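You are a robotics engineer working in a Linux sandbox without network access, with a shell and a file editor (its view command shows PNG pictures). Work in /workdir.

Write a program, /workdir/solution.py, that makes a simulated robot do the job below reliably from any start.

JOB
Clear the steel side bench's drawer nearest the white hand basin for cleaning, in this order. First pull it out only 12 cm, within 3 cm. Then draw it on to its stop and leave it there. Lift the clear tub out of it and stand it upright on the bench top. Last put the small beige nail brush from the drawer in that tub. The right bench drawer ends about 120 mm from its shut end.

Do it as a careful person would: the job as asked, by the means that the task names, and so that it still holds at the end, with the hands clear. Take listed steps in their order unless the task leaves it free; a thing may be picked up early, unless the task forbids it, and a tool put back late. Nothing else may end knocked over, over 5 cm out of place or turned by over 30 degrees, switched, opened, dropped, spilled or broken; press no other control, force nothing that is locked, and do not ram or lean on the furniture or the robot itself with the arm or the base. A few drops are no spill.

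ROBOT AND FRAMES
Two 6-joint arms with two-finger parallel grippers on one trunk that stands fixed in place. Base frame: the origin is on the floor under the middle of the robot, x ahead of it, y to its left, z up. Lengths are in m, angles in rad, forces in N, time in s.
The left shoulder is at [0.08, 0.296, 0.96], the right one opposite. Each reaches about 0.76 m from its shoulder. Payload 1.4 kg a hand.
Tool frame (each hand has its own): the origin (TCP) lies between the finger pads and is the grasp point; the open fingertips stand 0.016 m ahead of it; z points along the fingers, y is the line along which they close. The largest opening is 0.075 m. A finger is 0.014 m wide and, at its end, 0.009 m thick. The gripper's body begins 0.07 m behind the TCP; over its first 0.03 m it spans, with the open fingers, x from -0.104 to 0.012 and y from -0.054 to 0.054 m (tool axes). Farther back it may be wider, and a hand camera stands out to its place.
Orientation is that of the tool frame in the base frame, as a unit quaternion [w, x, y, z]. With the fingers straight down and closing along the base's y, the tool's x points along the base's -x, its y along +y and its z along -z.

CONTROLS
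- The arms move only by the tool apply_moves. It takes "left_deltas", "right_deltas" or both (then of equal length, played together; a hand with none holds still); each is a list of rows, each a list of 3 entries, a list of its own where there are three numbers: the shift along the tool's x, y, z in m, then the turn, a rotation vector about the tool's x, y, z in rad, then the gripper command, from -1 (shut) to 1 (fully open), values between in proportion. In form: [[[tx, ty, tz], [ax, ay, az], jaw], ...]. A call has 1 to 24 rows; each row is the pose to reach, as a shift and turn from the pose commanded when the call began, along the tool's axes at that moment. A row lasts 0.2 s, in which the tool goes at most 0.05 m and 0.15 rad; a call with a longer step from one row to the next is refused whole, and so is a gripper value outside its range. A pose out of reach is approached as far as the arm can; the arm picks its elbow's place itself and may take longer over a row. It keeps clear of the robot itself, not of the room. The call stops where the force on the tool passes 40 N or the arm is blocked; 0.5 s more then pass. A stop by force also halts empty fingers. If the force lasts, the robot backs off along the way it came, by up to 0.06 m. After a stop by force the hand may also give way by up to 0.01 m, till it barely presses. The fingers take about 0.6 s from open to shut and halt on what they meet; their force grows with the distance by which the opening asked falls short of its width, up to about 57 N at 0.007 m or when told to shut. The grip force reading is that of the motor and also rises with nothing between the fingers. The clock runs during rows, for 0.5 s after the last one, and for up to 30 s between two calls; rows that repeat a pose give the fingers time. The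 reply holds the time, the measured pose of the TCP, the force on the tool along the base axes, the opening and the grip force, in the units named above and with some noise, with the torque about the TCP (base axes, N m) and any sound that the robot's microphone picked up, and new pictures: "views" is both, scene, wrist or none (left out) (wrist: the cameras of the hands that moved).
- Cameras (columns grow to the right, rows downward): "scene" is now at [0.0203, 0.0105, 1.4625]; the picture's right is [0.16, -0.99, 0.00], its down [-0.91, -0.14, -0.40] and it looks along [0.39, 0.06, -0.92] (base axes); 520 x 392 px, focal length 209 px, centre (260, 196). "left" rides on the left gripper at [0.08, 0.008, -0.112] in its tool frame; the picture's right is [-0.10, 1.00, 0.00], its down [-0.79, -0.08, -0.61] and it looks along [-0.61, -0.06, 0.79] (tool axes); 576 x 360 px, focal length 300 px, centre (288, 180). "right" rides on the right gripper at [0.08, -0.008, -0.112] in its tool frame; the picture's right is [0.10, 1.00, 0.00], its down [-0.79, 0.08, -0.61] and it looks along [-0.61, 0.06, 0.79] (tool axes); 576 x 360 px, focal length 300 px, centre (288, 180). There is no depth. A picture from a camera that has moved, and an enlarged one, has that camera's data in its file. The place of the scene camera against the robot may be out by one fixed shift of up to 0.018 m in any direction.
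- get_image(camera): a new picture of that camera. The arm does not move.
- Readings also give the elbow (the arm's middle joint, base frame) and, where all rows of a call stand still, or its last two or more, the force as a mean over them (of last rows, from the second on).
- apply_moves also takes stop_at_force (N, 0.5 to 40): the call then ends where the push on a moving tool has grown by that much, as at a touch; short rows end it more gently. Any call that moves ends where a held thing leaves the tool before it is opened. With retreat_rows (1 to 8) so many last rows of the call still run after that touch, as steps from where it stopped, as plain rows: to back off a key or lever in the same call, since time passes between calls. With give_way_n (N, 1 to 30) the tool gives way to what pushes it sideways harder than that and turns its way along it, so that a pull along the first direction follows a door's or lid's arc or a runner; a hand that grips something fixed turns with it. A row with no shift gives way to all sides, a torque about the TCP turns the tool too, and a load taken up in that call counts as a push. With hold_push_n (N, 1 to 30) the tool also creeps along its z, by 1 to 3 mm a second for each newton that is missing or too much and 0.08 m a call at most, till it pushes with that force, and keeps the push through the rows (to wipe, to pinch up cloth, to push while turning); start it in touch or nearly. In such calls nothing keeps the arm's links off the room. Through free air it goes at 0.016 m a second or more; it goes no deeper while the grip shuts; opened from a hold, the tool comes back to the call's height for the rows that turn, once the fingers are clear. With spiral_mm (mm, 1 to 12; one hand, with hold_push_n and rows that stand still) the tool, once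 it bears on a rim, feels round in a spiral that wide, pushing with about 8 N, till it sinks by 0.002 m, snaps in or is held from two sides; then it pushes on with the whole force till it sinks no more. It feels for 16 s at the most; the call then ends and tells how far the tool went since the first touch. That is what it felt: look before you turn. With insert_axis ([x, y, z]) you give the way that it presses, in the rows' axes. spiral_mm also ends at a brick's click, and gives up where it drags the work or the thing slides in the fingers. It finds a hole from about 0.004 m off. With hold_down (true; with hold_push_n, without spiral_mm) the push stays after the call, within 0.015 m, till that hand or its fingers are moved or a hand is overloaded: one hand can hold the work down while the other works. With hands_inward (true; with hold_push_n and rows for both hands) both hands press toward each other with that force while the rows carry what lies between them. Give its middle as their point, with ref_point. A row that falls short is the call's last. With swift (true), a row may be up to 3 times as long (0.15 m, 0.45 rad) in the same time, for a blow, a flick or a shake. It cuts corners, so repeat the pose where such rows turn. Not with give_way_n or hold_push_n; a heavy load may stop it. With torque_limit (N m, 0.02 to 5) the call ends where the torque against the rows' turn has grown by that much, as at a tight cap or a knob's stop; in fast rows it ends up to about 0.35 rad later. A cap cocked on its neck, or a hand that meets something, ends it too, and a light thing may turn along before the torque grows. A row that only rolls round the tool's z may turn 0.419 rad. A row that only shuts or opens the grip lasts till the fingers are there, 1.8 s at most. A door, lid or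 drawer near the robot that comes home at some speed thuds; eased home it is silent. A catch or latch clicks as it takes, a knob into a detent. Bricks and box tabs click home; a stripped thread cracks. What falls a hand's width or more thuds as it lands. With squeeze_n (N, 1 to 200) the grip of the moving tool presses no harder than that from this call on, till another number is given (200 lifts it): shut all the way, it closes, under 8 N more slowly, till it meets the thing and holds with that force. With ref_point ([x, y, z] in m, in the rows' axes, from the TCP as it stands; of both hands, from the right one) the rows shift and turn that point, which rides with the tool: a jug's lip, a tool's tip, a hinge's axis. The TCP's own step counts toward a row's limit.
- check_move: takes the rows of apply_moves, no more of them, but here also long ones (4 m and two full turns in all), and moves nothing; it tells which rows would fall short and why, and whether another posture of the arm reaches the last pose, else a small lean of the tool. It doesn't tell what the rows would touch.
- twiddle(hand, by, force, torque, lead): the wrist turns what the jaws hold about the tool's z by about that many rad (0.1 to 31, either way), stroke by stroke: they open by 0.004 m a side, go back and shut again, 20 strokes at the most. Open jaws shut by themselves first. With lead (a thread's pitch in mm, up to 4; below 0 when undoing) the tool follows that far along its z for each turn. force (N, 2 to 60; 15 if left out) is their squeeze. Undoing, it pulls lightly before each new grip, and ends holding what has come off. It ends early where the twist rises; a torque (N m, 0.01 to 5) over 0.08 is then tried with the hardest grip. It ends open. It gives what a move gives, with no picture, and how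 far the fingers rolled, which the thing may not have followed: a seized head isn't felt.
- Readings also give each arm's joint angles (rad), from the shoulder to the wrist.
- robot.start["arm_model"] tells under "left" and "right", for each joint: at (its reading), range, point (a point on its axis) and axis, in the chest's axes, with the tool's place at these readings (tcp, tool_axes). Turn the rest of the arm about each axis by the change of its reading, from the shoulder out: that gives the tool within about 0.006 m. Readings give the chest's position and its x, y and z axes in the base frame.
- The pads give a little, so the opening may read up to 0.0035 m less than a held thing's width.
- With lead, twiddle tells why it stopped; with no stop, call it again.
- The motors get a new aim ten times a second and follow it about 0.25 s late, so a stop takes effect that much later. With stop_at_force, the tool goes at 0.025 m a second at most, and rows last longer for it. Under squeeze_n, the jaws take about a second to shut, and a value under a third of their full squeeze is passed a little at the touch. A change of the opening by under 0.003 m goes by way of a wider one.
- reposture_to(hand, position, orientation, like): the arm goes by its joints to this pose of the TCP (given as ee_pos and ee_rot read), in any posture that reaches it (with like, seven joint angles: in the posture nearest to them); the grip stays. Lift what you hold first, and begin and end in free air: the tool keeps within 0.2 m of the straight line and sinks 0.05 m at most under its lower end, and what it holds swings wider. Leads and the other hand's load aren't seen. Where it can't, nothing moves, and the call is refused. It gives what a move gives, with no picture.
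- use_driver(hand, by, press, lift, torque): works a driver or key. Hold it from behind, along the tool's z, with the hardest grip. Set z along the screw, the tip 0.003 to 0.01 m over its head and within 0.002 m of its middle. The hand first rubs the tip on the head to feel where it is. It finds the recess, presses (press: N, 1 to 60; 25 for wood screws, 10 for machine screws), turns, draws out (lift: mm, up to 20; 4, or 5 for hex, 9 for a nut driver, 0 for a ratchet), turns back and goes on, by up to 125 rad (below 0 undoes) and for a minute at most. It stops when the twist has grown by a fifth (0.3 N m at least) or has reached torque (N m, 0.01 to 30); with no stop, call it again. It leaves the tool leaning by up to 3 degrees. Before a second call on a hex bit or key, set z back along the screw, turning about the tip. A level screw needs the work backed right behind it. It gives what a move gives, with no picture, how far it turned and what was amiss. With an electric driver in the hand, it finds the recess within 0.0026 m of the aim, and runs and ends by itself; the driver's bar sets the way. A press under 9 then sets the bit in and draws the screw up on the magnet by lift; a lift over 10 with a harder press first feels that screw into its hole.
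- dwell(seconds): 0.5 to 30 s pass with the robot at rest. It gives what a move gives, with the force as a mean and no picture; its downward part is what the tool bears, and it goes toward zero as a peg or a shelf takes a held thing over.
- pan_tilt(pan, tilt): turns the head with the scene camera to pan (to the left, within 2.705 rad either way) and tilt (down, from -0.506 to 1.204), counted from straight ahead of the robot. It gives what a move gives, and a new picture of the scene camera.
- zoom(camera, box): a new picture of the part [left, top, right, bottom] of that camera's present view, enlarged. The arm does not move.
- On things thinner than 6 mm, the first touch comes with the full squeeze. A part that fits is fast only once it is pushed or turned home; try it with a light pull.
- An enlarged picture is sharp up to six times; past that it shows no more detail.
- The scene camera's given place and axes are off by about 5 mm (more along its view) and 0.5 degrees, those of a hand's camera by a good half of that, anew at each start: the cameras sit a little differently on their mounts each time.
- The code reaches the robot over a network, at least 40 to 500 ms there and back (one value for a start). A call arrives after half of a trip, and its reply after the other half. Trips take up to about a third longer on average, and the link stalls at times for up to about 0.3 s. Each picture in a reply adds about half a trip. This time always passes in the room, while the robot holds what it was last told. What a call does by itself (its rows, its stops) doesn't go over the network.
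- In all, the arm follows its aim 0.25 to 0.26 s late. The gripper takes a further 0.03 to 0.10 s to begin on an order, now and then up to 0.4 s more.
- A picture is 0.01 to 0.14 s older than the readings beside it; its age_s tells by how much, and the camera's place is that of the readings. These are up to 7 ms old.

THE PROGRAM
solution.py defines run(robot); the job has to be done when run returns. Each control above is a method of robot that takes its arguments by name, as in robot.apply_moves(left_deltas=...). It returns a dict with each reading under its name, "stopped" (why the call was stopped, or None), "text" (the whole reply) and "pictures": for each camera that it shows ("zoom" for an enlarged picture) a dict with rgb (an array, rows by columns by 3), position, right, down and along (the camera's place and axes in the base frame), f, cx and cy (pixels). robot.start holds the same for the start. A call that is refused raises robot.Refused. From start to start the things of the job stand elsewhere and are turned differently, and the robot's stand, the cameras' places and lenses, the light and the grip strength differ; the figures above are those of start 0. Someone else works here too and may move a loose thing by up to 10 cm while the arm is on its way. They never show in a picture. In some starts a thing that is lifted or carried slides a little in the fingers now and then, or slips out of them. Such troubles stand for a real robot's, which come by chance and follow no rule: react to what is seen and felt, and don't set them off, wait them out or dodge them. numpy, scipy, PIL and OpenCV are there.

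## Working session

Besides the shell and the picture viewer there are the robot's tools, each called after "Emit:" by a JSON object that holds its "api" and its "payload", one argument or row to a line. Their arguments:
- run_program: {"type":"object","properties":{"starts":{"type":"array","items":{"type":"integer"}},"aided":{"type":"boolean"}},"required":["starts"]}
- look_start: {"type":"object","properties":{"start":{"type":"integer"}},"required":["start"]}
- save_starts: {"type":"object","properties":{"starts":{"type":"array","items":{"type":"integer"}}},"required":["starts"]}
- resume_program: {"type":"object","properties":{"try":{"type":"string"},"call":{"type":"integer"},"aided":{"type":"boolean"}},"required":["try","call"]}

Start 0 reads:
t: 0.0
left_ee_pos: [0.3003, 0.2464, 0.8852]
left_ee_rot: [0.004, -0.001, 1.0, 0.003]
left_wrist_force: [-0.4, 0.8, 0.2]
left_wrist_torque: [0.0, -0.01, 0.0]
left_width: 0.0751
left_gripper_force: 0.1
left_joint angles: [0.19, 0.133, 0.0, 2.07, 0.934, 1.578, 0.192]
left_elbow: [0.1152, 0.2908, 1.2231]
right_ee_pos: [0.3983, -0.2992, 0.8844]
right_ee_rot: [0.003, -0.005, 1.0, -0.004]
right_wrist_force: [0.6, -0.5, -0.3]
right_wrist_torque: [-0.02, -0.04, 0.01]
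right_width: 0.0749
right_gripper_force: 0.0
right_joint angles: [0.005, 0.468, 0.0, 1.627, 1.042, 1.578, -0.005]
right_elbow: [0.1965, -0.2997, 1.1981]
chest position: [-0.0, 0.0, 0.9602]
chest axes: [[1.0, 0.0, 0.0], [0.0, 1.0, 0.0], [0.0, 0.0, 1.0]]
head pan, tilt: [0.157, 1.162]
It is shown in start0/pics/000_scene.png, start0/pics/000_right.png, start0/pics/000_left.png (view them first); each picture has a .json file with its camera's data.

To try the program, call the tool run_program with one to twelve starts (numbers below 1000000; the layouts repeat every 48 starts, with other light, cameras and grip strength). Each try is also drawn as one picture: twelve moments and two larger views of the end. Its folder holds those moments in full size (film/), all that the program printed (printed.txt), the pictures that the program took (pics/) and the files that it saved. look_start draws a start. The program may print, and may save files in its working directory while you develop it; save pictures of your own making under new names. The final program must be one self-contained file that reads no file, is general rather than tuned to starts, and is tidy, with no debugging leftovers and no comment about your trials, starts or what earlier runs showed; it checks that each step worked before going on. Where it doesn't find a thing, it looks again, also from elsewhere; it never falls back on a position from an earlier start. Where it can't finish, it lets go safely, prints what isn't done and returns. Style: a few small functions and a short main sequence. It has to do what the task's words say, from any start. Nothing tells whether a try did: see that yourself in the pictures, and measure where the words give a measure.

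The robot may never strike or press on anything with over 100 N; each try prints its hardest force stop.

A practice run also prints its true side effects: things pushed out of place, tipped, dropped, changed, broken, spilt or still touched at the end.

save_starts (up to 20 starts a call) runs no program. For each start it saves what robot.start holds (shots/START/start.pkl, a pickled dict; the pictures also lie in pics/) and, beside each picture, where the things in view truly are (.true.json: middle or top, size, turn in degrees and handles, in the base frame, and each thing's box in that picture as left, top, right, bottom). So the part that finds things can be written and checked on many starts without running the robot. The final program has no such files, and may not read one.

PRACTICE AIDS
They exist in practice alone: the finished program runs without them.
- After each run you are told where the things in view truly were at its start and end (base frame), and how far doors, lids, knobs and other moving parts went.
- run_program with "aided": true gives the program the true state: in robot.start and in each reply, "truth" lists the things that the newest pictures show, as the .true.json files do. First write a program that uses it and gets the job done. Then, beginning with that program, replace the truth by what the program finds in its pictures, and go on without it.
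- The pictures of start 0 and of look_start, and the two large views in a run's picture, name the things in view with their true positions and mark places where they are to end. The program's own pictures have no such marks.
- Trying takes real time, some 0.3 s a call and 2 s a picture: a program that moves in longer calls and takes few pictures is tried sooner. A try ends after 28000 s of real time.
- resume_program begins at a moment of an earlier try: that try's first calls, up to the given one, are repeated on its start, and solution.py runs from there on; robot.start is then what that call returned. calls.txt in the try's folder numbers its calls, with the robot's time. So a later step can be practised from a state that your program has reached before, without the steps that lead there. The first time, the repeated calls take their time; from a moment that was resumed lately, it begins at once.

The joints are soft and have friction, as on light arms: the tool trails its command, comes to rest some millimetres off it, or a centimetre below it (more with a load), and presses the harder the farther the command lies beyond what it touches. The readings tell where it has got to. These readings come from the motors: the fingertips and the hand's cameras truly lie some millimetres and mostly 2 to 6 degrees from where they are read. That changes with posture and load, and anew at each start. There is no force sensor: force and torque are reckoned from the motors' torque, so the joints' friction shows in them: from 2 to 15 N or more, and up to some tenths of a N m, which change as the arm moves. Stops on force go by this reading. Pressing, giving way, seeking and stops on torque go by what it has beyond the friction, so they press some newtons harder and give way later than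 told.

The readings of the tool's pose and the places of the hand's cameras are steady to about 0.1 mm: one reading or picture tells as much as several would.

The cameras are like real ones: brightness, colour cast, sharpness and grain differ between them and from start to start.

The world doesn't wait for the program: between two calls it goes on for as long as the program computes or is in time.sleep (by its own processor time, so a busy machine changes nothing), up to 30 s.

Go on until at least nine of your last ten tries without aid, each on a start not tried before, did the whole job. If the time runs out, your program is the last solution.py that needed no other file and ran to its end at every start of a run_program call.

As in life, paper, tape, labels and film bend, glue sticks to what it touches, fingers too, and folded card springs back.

```bash
cd /workdir; ls -laR . | head -60; cat start0/pics/*.json; nproc; free -g; python3 -V; pip list 2>/dev/null
```

```text
.:
total 16
drwxr-xr-x  4 agent agent 4096 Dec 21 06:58 .
drwxr-xr-x 22 root  root  4096 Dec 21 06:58 ..
drwxr-xr-x  2 agent agent 4096 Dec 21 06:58 pics
drwxr-xr-x  3 agent agent 4096 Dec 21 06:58 start0

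./pics:
total 8
drwxr-xr-x 2 agent agent 4096 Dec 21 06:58 .
drwxr-xr-x 4 agent agent 4096 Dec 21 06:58 ..

./start0:
total 12
drwxr-xr-x 3 agent agent 4096 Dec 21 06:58 .
drwxr-xr-x 4 agent agent 4096 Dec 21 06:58 ..
drwxr-xr-x 2 agent agent 4096 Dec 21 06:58 pics

./start0/pics:
total 844
drwxr-xr-x 2 agent agent   4096 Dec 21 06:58 .
drwxr-xr-x 3 agent agent   4096 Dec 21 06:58 ..
-rw-r--r-- 1 agent agent    199 Jan  1  1970 000_left.json
-rw-r--r-- 1 agent agent 271837 Jan  1  1970 000_left.png
-rw-r--r-- 1 agent agent    199 Jan  1  1970 000_right.json
-rw-r--r-- 1 agent agent 241800 Jan  1  1970 000_right.png
-rw-r--r-- 1 agent agent    197 Jan  1  1970 000_scene.json
-rw-r--r-- 1 agent agent 319913 Jan  1  1970 000_scene.png
{"position": [0.2194, 0.2543, 0.9952], "right": [0.0952, 0.9955, 0.0044], "down": [0.7829, -0.0775, 0.6173], "along": [0.6148, -0.0553, -0.7867], "f": 299.8, "cx": 288.0, "cy": 180.0, "age_s": 0.029}{"position": [0.3169, -0.3069, 0.9962], "right": [-0.1078, 0.9942, -0.0086], "down": [0.7835, 0.0903, 0.6148], "along": [0.612, 0.0595, -0.7886], "f": 299.8, "cx": 288.0, "cy": 180.0, "age_s": 0.048}{"position": [0.0203, 0.0105, 1.4625], "right": [0.1561, -0.9877, 0.0], "down": [-0.9068, -0.1433, -0.3964], "along": [0.3916, 0.0619, -0.9181], "f": 209.4, "cx": 260.0, "cy": 196.0, "age_s": 0.05}2
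               total        used        free      shared  buff/cache   available
Mem:               3           0           3           0           0           3
Swap:              0           0           0
Python 3.13.15
```

View /workdir/start0/pics/000_scene.png

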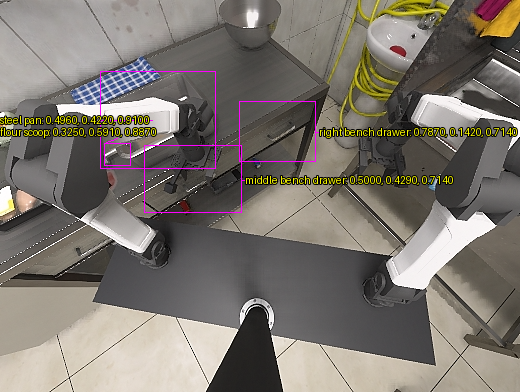

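View /workdir/start0/pics/000_right.png

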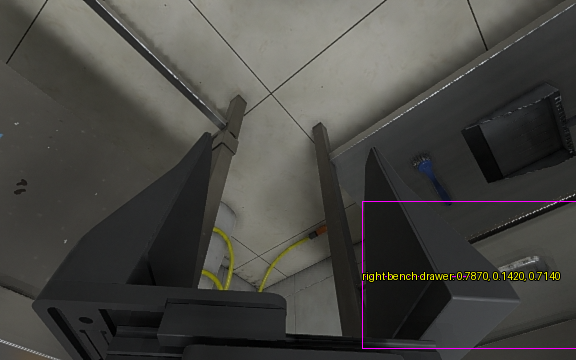

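View /workdir/start0/pics/000_left.png

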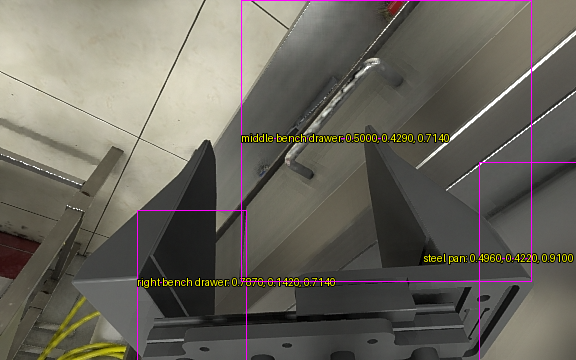

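Emit:
{"api": "save_starts", "payload": {
  "starts": [0,1,2,3,4,5,6,7,8,9,10,11,12,13,14,15,16,17,18,19]
}}

```text
shots/0: start.pkl, pics/000_scene.true.json, pics/000_right.true.json, pics/000_left.true.json
shots/1: start.pkl, pics/000_scene.true.json, pics/000_right.true.json, pics/000_left.true.json
shots/2: start.pkl, pics/000_scene.true.json, pics/000_right.true.json, pics/000_left.true.json
shots/3: start.pkl, pics/000_scene.true.json, pics/000_right.true.json, pics/000_left.true.json
shots/4: start.pkl, pics/000_scene.true.json, pics/000_right.true.json, pics/000_left.true.json
shots/5: start.pkl, pics/000_scene.true.json, pics/000_right.true.json, pics/000_left.true.json
shots/6: start.pkl, pics/000_scene.true.json, pics/000_right.true.json, pics/000_left.true.json
shots/7: start.pkl, pics/000_scene.true.json, pics/000_right.true.json, pics/000_left.true.json
shots/8: start.pkl, pics/000_scene.true.json, pics/000_right.true.json, pics/000_left.true.json
shots/9: start.pkl, pics/000_scene.true.json, pics/000_right.true.json, pics/000_left.true.json
shots/10: start.pkl, pics/000_scene.true.json, pics/000_right.true.json, pics/000_left.true.json
shots/11: start.pkl, pics/000_scene.true.json, pics/000_right.true.json, pics/000_left.true.json
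shots/12: start.pkl, pics/000_scene.true.json, pics/000_right.true.json, pics/000_left.true.json
shots/13: start.pkl, pics/000_scene.true.json, pics/000_right.true.json, pics/000_left.true.json
shots/14: start.pkl, pics/000_scene.true.json, pics/000_right.true.json, pics/000_left.true.json
shots/15: start.pkl, pics/000_scene.true.json, pics/000_right.true.json, pics/000_left.true.json
shots/16: start.pkl, pics/000_scene.true.json, pics/000_right.true.json, pics/000_left.true.json
shots/17: start.pkl, pics/000_scene.true.json, pics/000_right.true.json, pics/000_left.true.json
shots/18: start.pkl, pics/000_scene.true.json, pics/000_right.true.json, pics/000_left.true.json
shots/19: start.pkl, pics/000_scene.true.json, pics/000_right.true.json, pics/000_left.true.json
```

Emit:
{"api": "look_start", "payload": {
  "start": 1
}}

```text
t: 0.0
left_ee_pos: [0.3065, 0.2976, 0.8845]
left_ee_rot: [0.002, 0.004, 1.0, -0.003]
left_wrist_force: [-0.6, 0.5, 0.3]
left_wrist_torque: [-0.05, -0.01, -0.01]
left_width: 0.0753
left_gripper_force: 0.0
left_joint angles: [0.007, 0.14, 0.0, 2.065, 0.934, 1.566, -0.003]
left_elbow: [0.1204, 0.2995, 1.2212]
right_ee_pos: [0.3967, -0.3002, 0.8845]
right_ee_rot: [-0.001, -0.004, 1.0, -0.003]
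right_wrist_force: [-0.8, 0.4, 0.3]
right_wrist_torque: [0.02, -0.01, -0.03]
right_width: 0.0751
right_gripper_force: 0.0
right_joint angles: [0.003, 0.468, 0.0, 1.628, 1.047, 1.578, -0.003]
right_elbow: [0.1979, -0.3023, 1.1954]
chest position: [0.0001, 0.0001, 0.9601]
chest axes: [[1.0, 0.0, 0.0], [0.0, 1.0, 0.0], [0.0, 0.0, 1.0]]
head pan, tilt: [0.429, 0.833]
pictures: runs/002_start1/pics/000_scene.png, runs/002_start1/pics/000_right.png, runs/002_start1/pics/000_left.png
```

```bash
cd /workdir; ls -R shots/0 runs; cat shots/0/pics/*.true.json; python3 -c "
import pickle,pprint
d=pickle.load(open('shots/0/start.pkl','rb'))
for k,v in d.items():
    if k=='pictures':
        for c,p in v.items(): print(c,{a:(b if a!='rgb' else b.shape) for a,b in p.items()})
    else: print(k); pprint.pprint(v)
"; python3 -c "
import numpy,scipy,cv2,PIL; print(numpy.__version__,scipy.__version__,cv2.__version__,PIL.__version__)
"; python3 -c "import torch"; python3 -c "import matplotlib"; python3 -c "import sklearn"; which gcc g++ cc
```

```text
runs:
002_start1

runs/002_start1:
pics

runs/002_start1/pics:
000_left.json
000_left.png
000_right.json
000_right.png
000_scene.json
000_scene.png

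shots/0:
pics
start.pkl

shots/0/pics:
000_left.json
000_left.png
000_left.true.json
000_right.json
000_right.png
000_right.true.json
000_scene.json
000_scene.png
000_scene.true.json
{"time_s": 0.0, "things": [{"name": "right bench drawer", "centre": [0.787, 0.142, 0.714], "handles": [[0.641, -0.004, 0.75]], "moves": "slides", "axis": [-0.71, -0.71, 0.0], "now": 0.0, "shut_open": [0.0, 0.36], "box": [137, 210, 246, 360]}, {"name": "steel pan", "centre": [0.496, 0.422, 0.91], "size": [0.325, 0.265, 0.1], "yaw": -45.0, "tilt": 0, "foot_top_z": [0.86, 0.96], "box": [479, 162, 576, 360]}, {"name": "middle bench drawer", "centre": [0.5, 0.429, 0.714], "handles": [[0.354, 0.284, 0.75]], "moves": "slides", "axis": [-0.71, -0.71, 0.0], "now": 0.0, "shut_open": [0.0, 0.36], "box": [241, 0, 531, 281]}, {"name": "flour scoop", "centre": [0.325, 0.591, 0.887], "size": [0.219, 0.075, 0.041], "yaw": -43.0, "tilt": 3, "foot_top_z": [0.86, 0.913], "handles": [[0.373, 0.547, 0.887]]}]}{"time_s": 0.0, "things": [{"name": "right bench drawer", "centre": [0.787, 0.142, 0.714], "handles": [[0.641, -0.004, 0.75]], "moves": "slides", "axis": [-0.71, -0.71, 0.0], "now": 0.0, "shut_open": [0.0, 0.36], "box": [362, 201, 576, 348]}, {"name": "steel pan", "centre": [0.496, 0.422, 0.91], "size": [0.325, 0.265, 0.1], "yaw": -45.0, "tilt": 0, "foot_top_z": [0.86, 0.96]}, {"name": "middle bench drawer", "centre": [0.5, 0.429, 0.714], "handles": [[0.354, 0.284, 0.75]], "moves": "slides", "axis": [-0.71, -0.71, 0.0], "now": 0.0, "shut_open": [0.0, 0.36]}, {"name": "flour scoop", "centre": [0.325, 0.591, 0.887], "size": [0.219, 0.075, 0.041], "yaw": -43.0, "tilt": 3, "foot_top_z": [0.86, 0.913], "handles": [[0.373, 0.547, 0.887]]}]}{"time_s": 0.0, "things": [{"name": "right bench drawer", "centre": [0.787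, 0.142, 0.714], "handles": [[0.641, -0.004, 0.75]], "moves": "slides", "axis": [-0.71, -0.71, 0.0], "now": 0.0, "shut_open": [0.0, 0.36], "box": [239, 101, 315, 161]}, {"name": "steel pan", "centre": [0.496, 0.422, 0.91], "size": [0.325, 0.265, 0.1], "yaw": -45.0, "tilt": 0, "foot_top_z": [0.86, 0.96], "box": [100, 71, 215, 168]}, {"name": "middle bench drawer", "centre": [0.5, 0.429, 0.714], "handles": [[0.354, 0.284, 0.75]], "moves": "slides", "axis": [-0.71, -0.71, 0.0], "now": 0.0, "shut_open": [0.0, 0.36], "box": [144, 145, 241, 212]}, {"name": "flour scoop", "centre": [0.325, 0.591, 0.887], "size": [0.219, 0.075, 0.041], "yaw": -43.0, "tilt": 3, "foot_top_z": [0.86, 0.913], "handles": [[0.373, 0.547, 0.887]], "box": [104, 143, 130, 165]}]}stopped
None
text
('t: 0.0\n'
 'left_ee_pos: [0.3003, 0.2464, 0.8852]\n'
 'left_ee_rot: [0.004, -0.001, 1.0, 0.003]\n'
 'left_wrist_force: [-0.4, 0.8, 0.2]\n'
 'left_wrist_torque: [0.0, -0.01, 0.0]\n'
 'left_width: 0.0751\n'
 'left_gripper_force: 0.1\n'
 'left_joint angles: [0.19, 0.133, 0.0, 2.07, 0.934, 1.578, 0.192]\n'
 'left_elbow: [0.1152, 0.2908, 1.2231]\n'
 'right_ee_pos: [0.3983, -0.2992, 0.8844]\n'
 'right_ee_rot: [0.003, -0.005, 1.0, -0.004]\n'
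 'right_wrist_force: [0.6, -0.5, -0.3]\n'
 'right_wrist_torque: [-0.02, -0.04, 0.01]\n'
 'right_width: 0.0749\n'
 'right_gripper_force: 0.0\n'
 'right_joint angles: [0.005, 0.468, 0.0, 1.627, 1.042, 1.578, -0.005]\n'
 'right_elbow: [0.1965, -0.2997, 1.1981]\n'
 'chest position: [-0.0, 0.0, 0.9602]\n'
 'chest axes: [[1.0, 0.0, 0.0], [0.0, 1.0, 0.0], [0.0, 0.0, 1.0]]\n'
 'head pan, tilt: [0.157, 1.162]')
t
0.0
left_ee_pos
[0.3003, 0.2464, 0.8852]
left_ee_rot
[0.004, -0.001, 1.0, 0.003]
left_wrist_force
[-0.4, 0.8, 0.2]
left_wrist_torque
[0.0, -0.01, 0.0]
left_width
0.0751
left_gripper_force
0.1
left_joint angles
[0.19, 0.133, 0.0, 2.07, 0.934, 1.578, 0.192]
left_elbow
[0.1152, 0.2908, 1.2231]
right_ee_pos
[0.3983, -0.2992, 0.8844]
right_ee_rot
[0.003, -0.005, 1.0, -0.004]
right_wrist_force
[0.6, -0.5, -0.3]
right_wrist_torque
[-0.02, -0.04, 0.01]
right_width
0.0749
right_gripper_force
0.0
right_joint angles
[0.005, 0.468, 0.0, 1.627, 1.042, 1.578, -0.005]
right_elbow
[0.1965, -0.2997, 1.1981]
chest position
[-0.0, 0.0, 0.9602]
chest axes
[[1.0, 0.0, 0.0], [0.0, 1.0, 0.0], [0.0, 0.0, 1.0]]
head pan, tilt
[0.157, 1.162]
scene {'position': array([0.0203, 0.0105, 1.4625]), 'right': array([ 0.1561, -0.9877,  0.    ]), 'down': array([-0.9068, -0.1433, -0.3964]), 'along': array([ 0.3916,  0.0619, -0.9181]), 'f': 209.4, 'cx': 260.0, 'cy': 196.0, 'age_s': 0.05, 'rgb': (392, 520, 3)}
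right {'position': array([ 0.3169, -0.3069,  0.9962]), 'right': array([-0.1078,  0.9942, -0.0086]), 'down': array([0.7835, 0.0903, 0.6148]), 'along': array([ 0.612 ,  0.0595, -0.7886]), 'f': 299.8, 'cx': 288.0, 'cy': 180.0, 'age_s': 0.048, 'rgb': (360, 576, 3)}
left {'position': array([0.2194, 0.2543, 0.9952]), 'right': array([0.0952, 0.9955, 0.0044]), 'down': array([ 0.7829, -0.0775,  0.6173]), 'along': array([ 0.6148, -0.0553, -0.7867]), 'f': 299.8, 'cx': 288.0, 'cy': 180.0, 'age_s': 0.029, 'rgb': (360, 576, 3)}
arm_model
{'left': {'at': [0.19007, 0.13195, 0.0, 2.06996, 0.93358, 1.57778, 0.19268],
          'axis': [[0.0, 0.0, -1.0],
                   [0.1889, 0.982, 0.0],
                   [0.0, 0.0, 0.0],
                   [0.1889, 0.982, 0.0],
                   [0.1889, 0.982, 0.0],
                   [0.982, -0.1889, 0.006],
                   [-0.0072, -0.0057, 1.0]],
          'point': [[0.06, 0.3, -0.0409],
                    [0.0796, 0.2962, 0.0],
                    [0.0796, 0.2962, 0.0],
                    [0.1138, 0.2896, 0.2617],
                    [0.3428, 0.2456, 0.1656],
                    [0.382, 0.2381, 0.0918],
                    [0.3434, 0.2457, 0.0563]],
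          'range': [[-2.58309, 3.01942],
                    [-1.53589, 2.05949],
                    [0.0, 0.0],
                    [0.03491, 3.05433],
                    [-1.53589, 1.53589],
                    [0.03491, 3.10669],
                    [-2.05949, 2.05949]],
          'slides': [False, False, False, False, False, False, False],
          'tcp': [0.3004, 0.2463, -0.075],
          'tool_axes': [[-1.0, -0.0026, -0.0072],
                        [-0.0026, 1.0, 0.0057],
                        [0.0072, 0.0057, -1.0]]},
 'right': {'at': [0.00559, 0.46757, 0.0, 1.62734, 1.04196, 1.5769, -0.00559],
           'axis': [[0.0, 0.0, 1.0],
                    [-0.0056, 1.0, 0.0],
                    [0.0, 0.0, 0.0],
                    [-0.0056, 1.0, 0.0],
                    [-0.0056, 1.0, 0.0],
                    [-1.0, -0.0056, -0.0047],
                    [0.0047, -0.0062, -1.0]],
           'point': [[0.06, -0.3, -0.0409],
                     [0.08, -0.2999, 0.0],
                     [0.08, -0.2999, 0.0],
                     [0.199, -0.2992, 0.2357],
                     [0.4411, -0.2978, 0.165],
                     [0.481, -0.2976, 0.0912],
                     [0.4416, -0.2981, 0.0557]],
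           'range': [[-2.58309, 3.01942],
                     [-1.53589, 2.05949],
                     [0.0, 0.0],
                     [0.03491, 3.05433],
                     [-1.53589, 1.53589],
                     [0.03491, 3.10669],
                     [-2.05949, 2.05949]],
           'slides': [False, False, False, False, False, False, False],
           'tcp': [0.3983, -0.2994, -0.0755],
           'tool_axes': [[-0.9999, -0.0112, -0.0046],
                         [-0.0111, 0.9999, -0.0062],
                         [0.0047, -0.0062, -1.0]]}}
2.3.5 1.16.1 4.12.0 12.3.0Traceback (most recent call last):
  File "<string>", line 1, in <module>
    import torch
ModuleNotFoundError: No module named 'torch'
Traceback (most recent call last):
  File "<string>", line 1, in <module>
    import matplotlib
ModuleNotFoundError: No module named 'matplotlib'
Traceback (most recent call last):
  File "<string>", line 1, in <module>
    import sklearn
ModuleNotFoundError: No module named 'sklearn'
which: no gcc in (/usr/local/sbin:/usr/local/bin:/usr/sbin:/usr/bin:/sbin:/bin)
which: no g++ in (/usr/local/sbin:/usr/local/bin:/usr/sbin:/usr/bin:/sbin:/bin)
which: no cc in (/usr/local/sbin:/usr/local/bin:/usr/sbin:/usr/bin:/sbin:/bin)
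```

View /workdir/runs/002_start1/pics/000_scene.png

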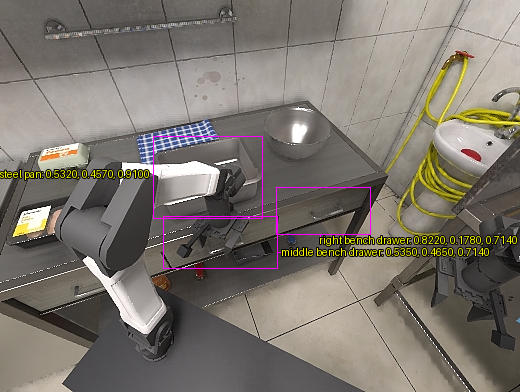

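Emit:
{"api": "save_starts", "payload": {
  "starts": [20,21,22,23,24,25,26,27,28,29,30,31,32,33,34,35,36,37,38,39]
}}

```text
shots/20: start.pkl, pics/000_scene.true.json, pics/000_right.true.json, pics/000_left.true.json
shots/21: start.pkl, pics/000_scene.true.json, pics/000_right.true.json, pics/000_left.true.json
shots/22: start.pkl, pics/000_scene.true.json, pics/000_right.true.json, pics/000_left.true.json
shots/23: start.pkl, pics/000_scene.true.json, pics/000_right.true.json, pics/000_left.true.json
shots/24: start.pkl, pics/000_scene.true.json, pics/000_right.true.json, pics/000_left.true.json
shots/25: start.pkl, pics/000_scene.true.json, pics/000_right.true.json, pics/000_left.true.json
shots/26: start.pkl, pics/000_scene.true.json, pics/000_right.true.json, pics/000_left.true.json
shots/27: start.pkl, pics/000_scene.true.json, pics/000_right.true.json, pics/000_left.true.json
shots/28: start.pkl, pics/000_scene.true.json, pics/000_right.true.json, pics/000_left.true.json
shots/29: start.pkl, pics/000_scene.true.json, pics/000_right.true.json, pics/000_left.true.json
shots/30: start.pkl, pics/000_scene.true.json, pics/000_right.true.json, pics/000_left.true.json
shots/31: start.pkl, pics/000_scene.true.json, pics/000_right.true.json, pics/000_left.true.json
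shots/32: start.pkl, pics/000_scene.true.json, pics/000_right.true.json, pics/000_left.true.json
shots/33: start.pkl, pics/000_scene.true.json, pics/000_right.true.json, pics/000_left.true.json
shots/34: start.pkl, pics/000_scene.true.json, pics/000_right.true.json, pics/000_left.true.json
shots/35: start.pkl, pics/000_scene.true.json, pics/000_right.true.json, pics/000_left.true.json
shots/36: start.pkl, pics/000_scene.true.json, pics/000_right.true.json, pics/000_left.true.json
shots/37: start.pkl, pics/000_scene.true.json, pics/000_right.true.json, pics/000_left.true.json
shots/38: start.pkl, pics/000_scene.true.json, pics/000_right.true.json, pics/000_left.true.json
shots/39: start.pkl, pics/000_scene.true.json, pics/000_right.true.json, pics/000_left.true.json
```

Emit:
{"api": "save_starts", "payload": {
  "starts": [40,41,42,43,44,45,46,47]
}}

```text
shots/40: start.pkl, pics/000_scene.true.json, pics/000_right.true.json, pics/000_left.true.json
shots/41: start.pkl, pics/000_scene.true.json, pics/000_right.true.json, pics/000_left.true.json
shots/42: start.pkl, pics/000_scene.true.json, pics/000_right.true.json, pics/000_left.true.json
shots/43: start.pkl, pics/000_scene.true.json, pics/000_right.true.json, pics/000_left.true.json
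shots/44: start.pkl, pics/000_scene.true.json, pics/000_right.true.json, pics/000_left.true.json
shots/45: start.pkl, pics/000_scene.true.json, pics/000_right.true.json, pics/000_left.true.json
shots/46: start.pkl, pics/000_scene.true.json, pics/000_right.true.json, pics/000_left.true.json
shots/47: start.pkl, pics/000_scene.true.json, pics/000_right.true.json, pics/000_left.true.json
```

```bash
cd /workdir; mkdir -p dev view; cat > dev/summ.py <<'E'
import pickle,json,numpy as np,cv2
ims=[]
for s in range(48):
    d=pickle.load(open(f'shots/{s}/start.pkl','rb'))
    t=json.load(open(f'shots/{s}/pics/000_scene.true.json'))
    o=[]
    for th in t['things']:
        if 'right bench' in th['name']: o.append(f"RD h{th['handles']} ax{th['axis'][:2]} {th['shut_open']} now {th['now']}")
        elif 'drawer' in th['name']: o.append(th['name'][:3])
        else: o.append(f"{th['name']} {th['centre']}")
    print(s,d['head pan, tilt'],d['left_ee_pos'],d['right_ee_pos'],o)
    im=d['pictures']['scene']['rgb'].copy()
    cv2.putText(im,str(s),(5,25),0,0.9,(255,0,0),2)
    ims.append(im)
for k in range(4):
    m=np.vstack([np.hstack(ims[k*12+r*4:k*12+r*4+4]) for r in range(3)])
    cv2.imwrite(f'view/m{k}.png',m[:,:,::-1])
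E
python3 dev/summ.py
```

```text
0 [0.157, 1.162] [0.3003, 0.2464, 0.8852] [0.3983, -0.2992, 0.8844] ['RD h[[0.641, -0.004, 0.75]] ax[-0.71, -0.71] [0.0, 0.36] now 0.0', 'steel pan [0.496, 0.422, 0.91]', 'mid', 'flour scoop [0.325, 0.591, 0.887]']
1 [0.429, 0.833] [0.3065, 0.2976, 0.8845] [0.3967, -0.3002, 0.8845] ['RD h[[0.677, 0.032, 0.75]] ax[-0.71, -0.71] [0.0, 0.36] now 0.0', 'steel pan [0.532, 0.457, 0.91]', 'mid']
2 [0.365, 1.037] [0.3061, 0.3006, 0.8849] [0.3976, -0.3006, 0.8847] ['RD h[[0.641, 0.067, 0.75]] ax[-0.71, -0.71] [0.0, 0.36] now 0.0', 'steel pan [0.496, 0.492, 0.91]', 'mid']
3 [0.204, 0.88] [0.3059, 0.3019, 0.8852] [0.3974, -0.3005, 0.8846] ['RD h[[0.641, 0.067, 0.75]] ax[-0.71, -0.71] [0.0, 0.36] now 0.0', 'steel pan [0.496, 0.492, 0.91]', 'mid']
4 [0.126, 0.965] [0.2991, 0.2441, 0.885] [0.3975, -0.2994, 0.8843] ['RD h[[0.641, -0.004, 0.75]] ax[-0.71, -0.71] [0.0, 0.36] now 0.0', 'steel pan [0.496, 0.422, 0.91]', 'mid']
5 [0.134, 1.105] [0.3004, 0.2457, 0.8851] [0.3996, -0.2996, 0.8847] ['RD h[[0.677, -0.039, 0.75]] ax[-0.71, -0.71] [0.0, 0.36] now 0.0', 'steel pan [0.532, 0.386, 0.91]', 'flour scoop [0.36, 0.556, 0.887]', 'mid']
6 [0.412, 1.0] [0.2979, 0.2463, 0.885] [0.396, -0.2997, 0.8844] ['RD h[[0.641, -0.004, 0.75]] ax[-0.71, -0.71] [0.0, 0.36] now 0.0', 'steel pan [0.496, 0.422, 0.91]', 'mid']
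7 [0.286, 1.018] [0.2993, 0.2434, 0.8852] [0.397, -0.2996, 0.8843] ['RD h[[0.641, -0.004, 0.75]] ax[-0.71, -0.71] [0.0, 0.36] now 0.0', 'steel pan [0.496, 0.422, 0.91]', 'mid']
8 [0.265, 0.813] [0.3061, 0.2977, 0.885] [0.397, -0.3026, 0.8843] ['RD h[[0.677, 0.032, 0.75]] ax[-0.71, -0.71] [0.0, 0.36] now 0.0', 'steel pan [0.532, 0.457, 0.91]', 'mid']
9 [0.283, 0.815] [0.2992, 0.2442, 0.8852] [0.3938, -0.303, 0.8848] ['RD h[[0.641, -0.004, 0.75]] ax[-0.71, -0.71] [0.0, 0.36] now 0.0', 'steel pan [0.496, 0.422, 0.91]', 'mid']
10 [0.407, 0.846] [0.3079, 0.3002, 0.8855] [0.3976, -0.2993, 0.8846] ['RD h[[0.641, 0.067, 0.75]] ax[-0.71, -0.71] [0.0, 0.36] now 0.0', 'steel pan [0.496, 0.492, 0.91]', 'mid']
11 [0.115, 0.791] [0.302, 0.2435, 0.8855] [0.395, -0.3027, 0.8846] ['RD h[[0.641, -0.004, 0.75]] ax[-0.71, -0.71] [0.0, 0.36] now 0.0', 'steel pan [0.496, 0.422, 0.91]', 'mid']
12 [0.157, 0.909] [0.2999, 0.2456, 0.8828] [0.3968, -0.2994, 0.8841] ['RD h[[0.641, -0.004, 0.75]] ax[-0.71, -0.71] [0.0, 0.36] now 0.0', 'steel pan [0.496, 0.422, 0.91]', 'mid']
13 [0.22, 1.009] [0.3008, 0.2462, 0.8847] [0.3978, -0.3031, 0.8846] ['RD h[[0.677, -0.039, 0.75]] ax[-0.71, -0.71] [0.0, 0.36] now 0.0', 'steel pan [0.532, 0.386, 0.91]', 'mid']
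14 [0.288, 0.901] [0.299, 0.2421, 0.8846] [0.399, -0.3005, 0.8847] ['RD h[[0.606, 0.032, 0.75]] ax[-0.71, -0.71] [0.0, 0.36] now 0.0', 'steel pan [0.461, 0.457, 0.91]', 'mid']
15 [0.211, 1.025] [0.2992, 0.2443, 0.8851] [0.397, -0.3026, 0.8843] ['RD h[[0.641, -0.004, 0.75]] ax[-0.71, -0.71] [0.0, 0.36] now 0.0', 'steel pan [0.496, 0.422, 0.91]', 'mid']
16 [0.134, 0.77] [0.3028, 0.3001, 0.8893] [0.3977, -0.2996, 0.8842] ['RD h[[0.677, 0.032, 0.75]] ax[-0.71, -0.71] [0.0, 0.36] now 0.0', 'steel pan [0.532, 0.457, 0.91]', 'mid']
17 [0.264, 0.885] [0.2994, 0.2442, 0.885] [0.3967, -0.3028, 0.8844] ['RD h[[0.641, -0.004, 0.75]] ax[-0.71, -0.71] [0.0, 0.36] now 0.0', 'steel pan [0.496, 0.422, 0.91]', 'mid']
18 [0.279, 1.021] [0.3, 0.2463, 0.8853] [0.3977, -0.2995, 0.8843] ['RD h[[0.641, -0.004, 0.75]] ax[-0.71, -0.71] [0.0, 0.36] now 0.0', 'steel pan [0.496, 0.422, 0.91]', 'mid']
19 [0.55, 1.063] [0.2983, 0.2441, 0.8849] [0.3976, -0.2978, 0.8845] ['RD h[[0.712, -0.074, 0.75]] ax[-0.71, -0.71] [0.0, 0.36] now 0.0', 'steel pan [0.567, 0.351, 0.91]', 'flour scoop [0.395, 0.52, 0.887]', 'mid', 'lef', 'tray of chicken breast [0.233, 0.681, 0.884]']
20 [0.073, 0.721] [0.3057, 0.3002, 0.884] [0.3991, -0.3003, 0.8847] ['RD h[[0.712, -0.004, 0.75]] ax[-0.71, -0.71] [0.0, 0.36] now 0.0', 'steel pan [0.567, 0.422, 0.91]', 'mid']
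21 [0.564, 0.848] [0.3003, 0.2457, 0.8841] [0.3975, -0.2971, 0.8829] ['RD h[[0.712, -0.074, 0.75]] ax[-0.71, -0.71] [0.0, 0.36] now 0.0', 'steel pan [0.567, 0.351, 0.91]', 'mid', 'lef', 'tray of chicken breast [0.233, 0.681, 0.884]']
22 [0.518, 0.773] [0.3062, 0.2999, 0.885] [0.3955, -0.3006, 0.8846] ['RD h[[0.641, 0.067, 0.75]] ax[-0.71, -0.71] [0.0, 0.36] now 0.0', 'steel pan [0.496, 0.492, 0.91]', 'mid']
23 [0.349, 0.845] [0.3002, 0.2421, 0.8847] [0.3976, -0.3002, 0.8842] ['RD h[[0.606, 0.032, 0.75]] ax[-0.71, -0.71] [0.0, 0.36] now 0.0', 'steel pan [0.461, 0.457, 0.91]', 'mid']
24 [0.246, 0.831] [0.2998, 0.2462, 0.8852] [0.3984, -0.3018, 0.8845] ['RD h[[0.641, -0.004, 0.75]] ax[-0.71, -0.71] [0.0, 0.36] now 0.0', 'steel pan [0.496, 0.422, 0.91]', 'mid']
25 [0.414, 1.063] [0.306, 0.298, 0.8842] [0.3965, -0.3, 0.8842] ['RD h[[0.641, 0.067, 0.75]] ax[-0.71, -0.71] [0.0, 0.36] now 0.0', 'steel pan [0.496, 0.492, 0.91]', 'mid']
26 [0.394, 0.806] [0.3968, 0.2982, 0.8845] [0.3986, -0.2968, 0.8842] ['RD h[[0.641, 0.138, 0.75]] ax[-0.71, -0.71] [0.0, 0.36] now 0.0', 'steel pan [0.496, 0.563, 0.91]', 'mid', 'flour scoop [0.325, 0.732, 0.887]']
27 [0.271, 0.93] [0.2996, 0.2441, 0.8856] [0.3982, -0.3035, 0.8846] ['RD h[[0.606, 0.032, 0.75]] ax[-0.71, -0.71] [0.0, 0.36] now 0.0', 'steel pan [0.461, 0.457, 0.91]', 'mid']
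28 [0.4, 1.026] [0.3001, 0.2459, 0.8849] [0.3973, -0.2974, 0.8846] ['RD h[[0.641, -0.004, 0.75]] ax[-0.71, -0.71] [0.0, 0.36] now 0.0', 'steel pan [0.496, 0.422, 0.91]', 'mid']
29 [0.257, 0.925] [0.3021, 0.2437, 0.8862] [0.398, -0.3027, 0.8845] ['RD h[[0.641, -0.004, 0.75]] ax[-0.71, -0.71] [0.0, 0.36] now 0.0', 'steel pan [0.496, 0.422, 0.91]', 'mid']
30 [0.321, 1.026] [0.3081, 0.2983, 0.8858] [0.3937, -0.2999, 0.8846] ['RD h[[0.641, 0.067, 0.75]] ax[-0.71, -0.71] [0.0, 0.36] now 0.0', 'steel pan [0.496, 0.492, 0.91]', 'mid']
31 [0.302, 1.037] [0.2968, 0.2469, 0.8892] [0.3992, -0.3026, 0.8847] ['RD h[[0.641, -0.004, 0.75]] ax[-0.71, -0.71] [0.0, 0.36] now 0.0', 'steel pan [0.496, 0.422, 0.91]', 'mid']
32 [0.387, 1.061] [0.3044, 0.2984, 0.8842] [0.3982, -0.2997, 0.8844] ['RD h[[0.641, 0.067, 0.75]] ax[-0.71, -0.71] [0.0, 0.36] now 0.0', 'steel pan [0.496, 0.492, 0.91]', 'mid']
33 [0.415, 0.85] [0.2991, 0.2468, 0.8854] [0.3979, -0.2995, 0.8845] ['RD h[[0.641, -0.004, 0.75]] ax[-0.71, -0.71] [0.0, 0.36] now 0.0', 'steel pan [0.496, 0.422, 0.91]', 'mid']
34 [0.497, 1.096] [0.2993, 0.2441, 0.8852] [0.3978, -0.3032, 0.8846] ['RD h[[0.641, -0.004, 0.75]] ax[-0.71, -0.71] [0.0, 0.36] now 0.0', 'steel pan [0.496, 0.422, 0.91]', 'mid']
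35 [0.339, 0.974] [0.3063, 0.2995, 0.8849] [0.3975, -0.2997, 0.8846] ['RD h[[0.641, 0.067, 0.75]] ax[-0.71, -0.71] [0.0, 0.36] now 0.0', 'steel pan [0.496, 0.492, 0.91]', 'mid']
36 [0.545, 0.78] [0.3979, 0.3008, 0.8856] [0.397, -0.2969, 0.8845] ['RD h[[0.641, 0.138, 0.75]] ax[-0.71, -0.71] [0.0, 0.36] now 0.0', 'steel pan [0.496, 0.563, 0.91]', 'mid', 'flour scoop [0.325, 0.732, 0.887]']
37 [0.499, 0.908] [0.3076, 0.3002, 0.8842] [0.3986, -0.3002, 0.884] ['RD h[[0.677, 0.032, 0.75]] ax[-0.71, -0.71] [0.0, 0.36] now 0.0', 'steel pan [0.532, 0.457, 0.91]', 'mid']
38 [0.41, 0.986] [0.2994, 0.2437, 0.8854] [0.3983, -0.2998, 0.8846] ['RD h[[0.641, -0.004, 0.75]] ax[-0.71, -0.71] [0.0, 0.36] now 0.0', 'steel pan [0.496, 0.422, 0.91]', 'mid']
39 [0.41, 1.073] [0.3065, 0.3027, 0.8845] [0.3975, -0.3002, 0.8842] ['RD h[[0.677, 0.032, 0.75]] ax[-0.71, -0.71] [0.0, 0.36] now 0.0', 'steel pan [0.532, 0.457, 0.91]', 'mid']
40 [0.143, 0.773] [0.3052, 0.301, 0.8847] [0.3974, -0.3001, 0.8845] ['RD h[[0.712, -0.004, 0.75]] ax[-0.71, -0.71] [0.0, 0.36] now 0.0', 'steel pan [0.567, 0.422, 0.91]', 'mid', 'lef']
41 [0.482, 0.873] [0.2988, 0.2445, 0.8852] [0.3982, -0.3, 0.8845] ['RD h[[0.606, 0.032, 0.75]] ax[-0.71, -0.71] [0.0, 0.36] now 0.0', 'steel pan [0.461, 0.457, 0.91]', 'mid']
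42 [0.508, 0.958] [0.3957, 0.2997, 0.8877] [0.3996, -0.2999, 0.8842] ['RD h[[0.641, 0.138, 0.75]] ax[-0.71, -0.71] [0.0, 0.36] now 0.0', 'steel pan [0.496, 0.563, 0.91]', 'mid', 'flour scoop [0.325, 0.732, 0.887]']
43 [0.192, 0.792] [0.306, 0.2986, 0.8853] [0.3972, -0.2995, 0.8843] ['RD h[[0.677, 0.032, 0.75]] ax[-0.71, -0.71] [0.0, 0.36] now 0.0', 'steel pan [0.532, 0.457, 0.91]', 'mid']Traceback (most recent call last):
  File "/workdir/dev/summ.py", line 10, in <module>
    else: o.append(f"{th['name']} {th['centre']}")
                                   ~~^^^^^^^^^^
KeyError: 'centre'
```

```bash
cd /workdir; cat shots/44/pics/000_scene.true.json; echo; sed -i "s/{th\['centre'\]}/{th.get('centre')}/" dev/summ.py; python3 dev/summ.py | tail -4
```

```text
{"time_s": 0.0, "things": [{"name": "right bench drawer", "centre": [0.929, 0.001, 0.714], "handles": [[0.783, -0.145, 0.75]], "moves": "slides", "axis": [-0.71, -0.71, 0.0], "now": 0.0, "shut_open": [0.0, 0.36], "box": [320, 179, 400, 215]}, {"name": "side bench", "top": [0.686, 0.403, 0.86], "size": [0.56, 1.1], "yaw": -135.0}, {"name": "flour scoop", "centre": [0.466, 0.45, 0.887], "size": [0.219, 0.075, 0.041], "yaw": -43.0, "tilt": 3, "foot_top_z": [0.86, 0.913], "handles": [[0.515, 0.405, 0.887]], "box": [188, 183, 216, 194]}, {"name": "tray of chicken breast", "centre": [0.304, 0.61, 0.884], "size": [0.215, 0.15, 0.048], "yaw": -47.0, "tilt": 0, "foot_top_z": [0.86, 0.908], "box": [171, 189, 185, 209]}, {"name": "left bench drawer", "centre": [0.354, 0.575, 0.714], "handles": [[0.209, 0.429, 0.75]], "moves": "slides", "axis": [-0.71, -0.71, 0.0], "now": 0.0, "shut_open": [0.0, 0.36], "box": [127, 226, 238, 267]}, {"name": "steel pan", "centre": [0.638, 0.28, 0.91], "size": [0.325, 0.265, 0.1], "yaw": -45.0,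 "tilt": 0, "foot_top_z": [0.86, 0.96], "box": [227, 132, 321, 198]}, {"name": "middle bench drawer", "centre": [0.641, 0.288, 0.714], "handles": [[0.496, 0.142, 0.75]], "moves": "slides", "axis": [-0.71, -0.71, 0.0], "now": 0.0, "shut_open": [0.0, 0.36], "box": [238, 200, 325, 238]}]}
44 [0.456, 0.871] [0.3059, 0.298, 0.885] [0.397, -0.2971, 0.8845] ['RD h[[0.783, -0.145, 0.75]] ax[-0.71, -0.71] [0.0, 0.36] now 0.0', 'side bench None', 'flour scoop [0.466, 0.45, 0.887]', 'tray of chicken breast [0.304, 0.61, 0.884]', 'lef', 'steel pan [0.638, 0.28, 0.91]', 'mid']
45 [0.115, 1.114] [0.3, 0.244, 0.8854] [0.3976, -0.2983, 0.8843] ['RD h[[0.641, -0.004, 0.75]] ax[-0.71, -0.71] [0.0, 0.36] now 0.0', 'steel pan [0.496, 0.422, 0.91]', 'mid', 'flour scoop [0.325, 0.591, 0.887]']
46 [0.342, 0.981] [0.2996, 0.2441, 0.8849] [0.3963, -0.3006, 0.8843] ['RD h[[0.641, -0.004, 0.75]] ax[-0.71, -0.71] [0.0, 0.36] now 0.0', 'steel pan [0.496, 0.422, 0.91]', 'mid']
47 [0.136, 0.836] [0.3069, 0.2992, 0.8852] [0.3977, -0.2973, 0.8847] ['RD h[[0.677, 0.032, 0.75]] ax[-0.71, -0.71] [0.0, 0.36] now 0.0', 'steel pan [0.532, 0.457, 0.91]', 'mid']
```

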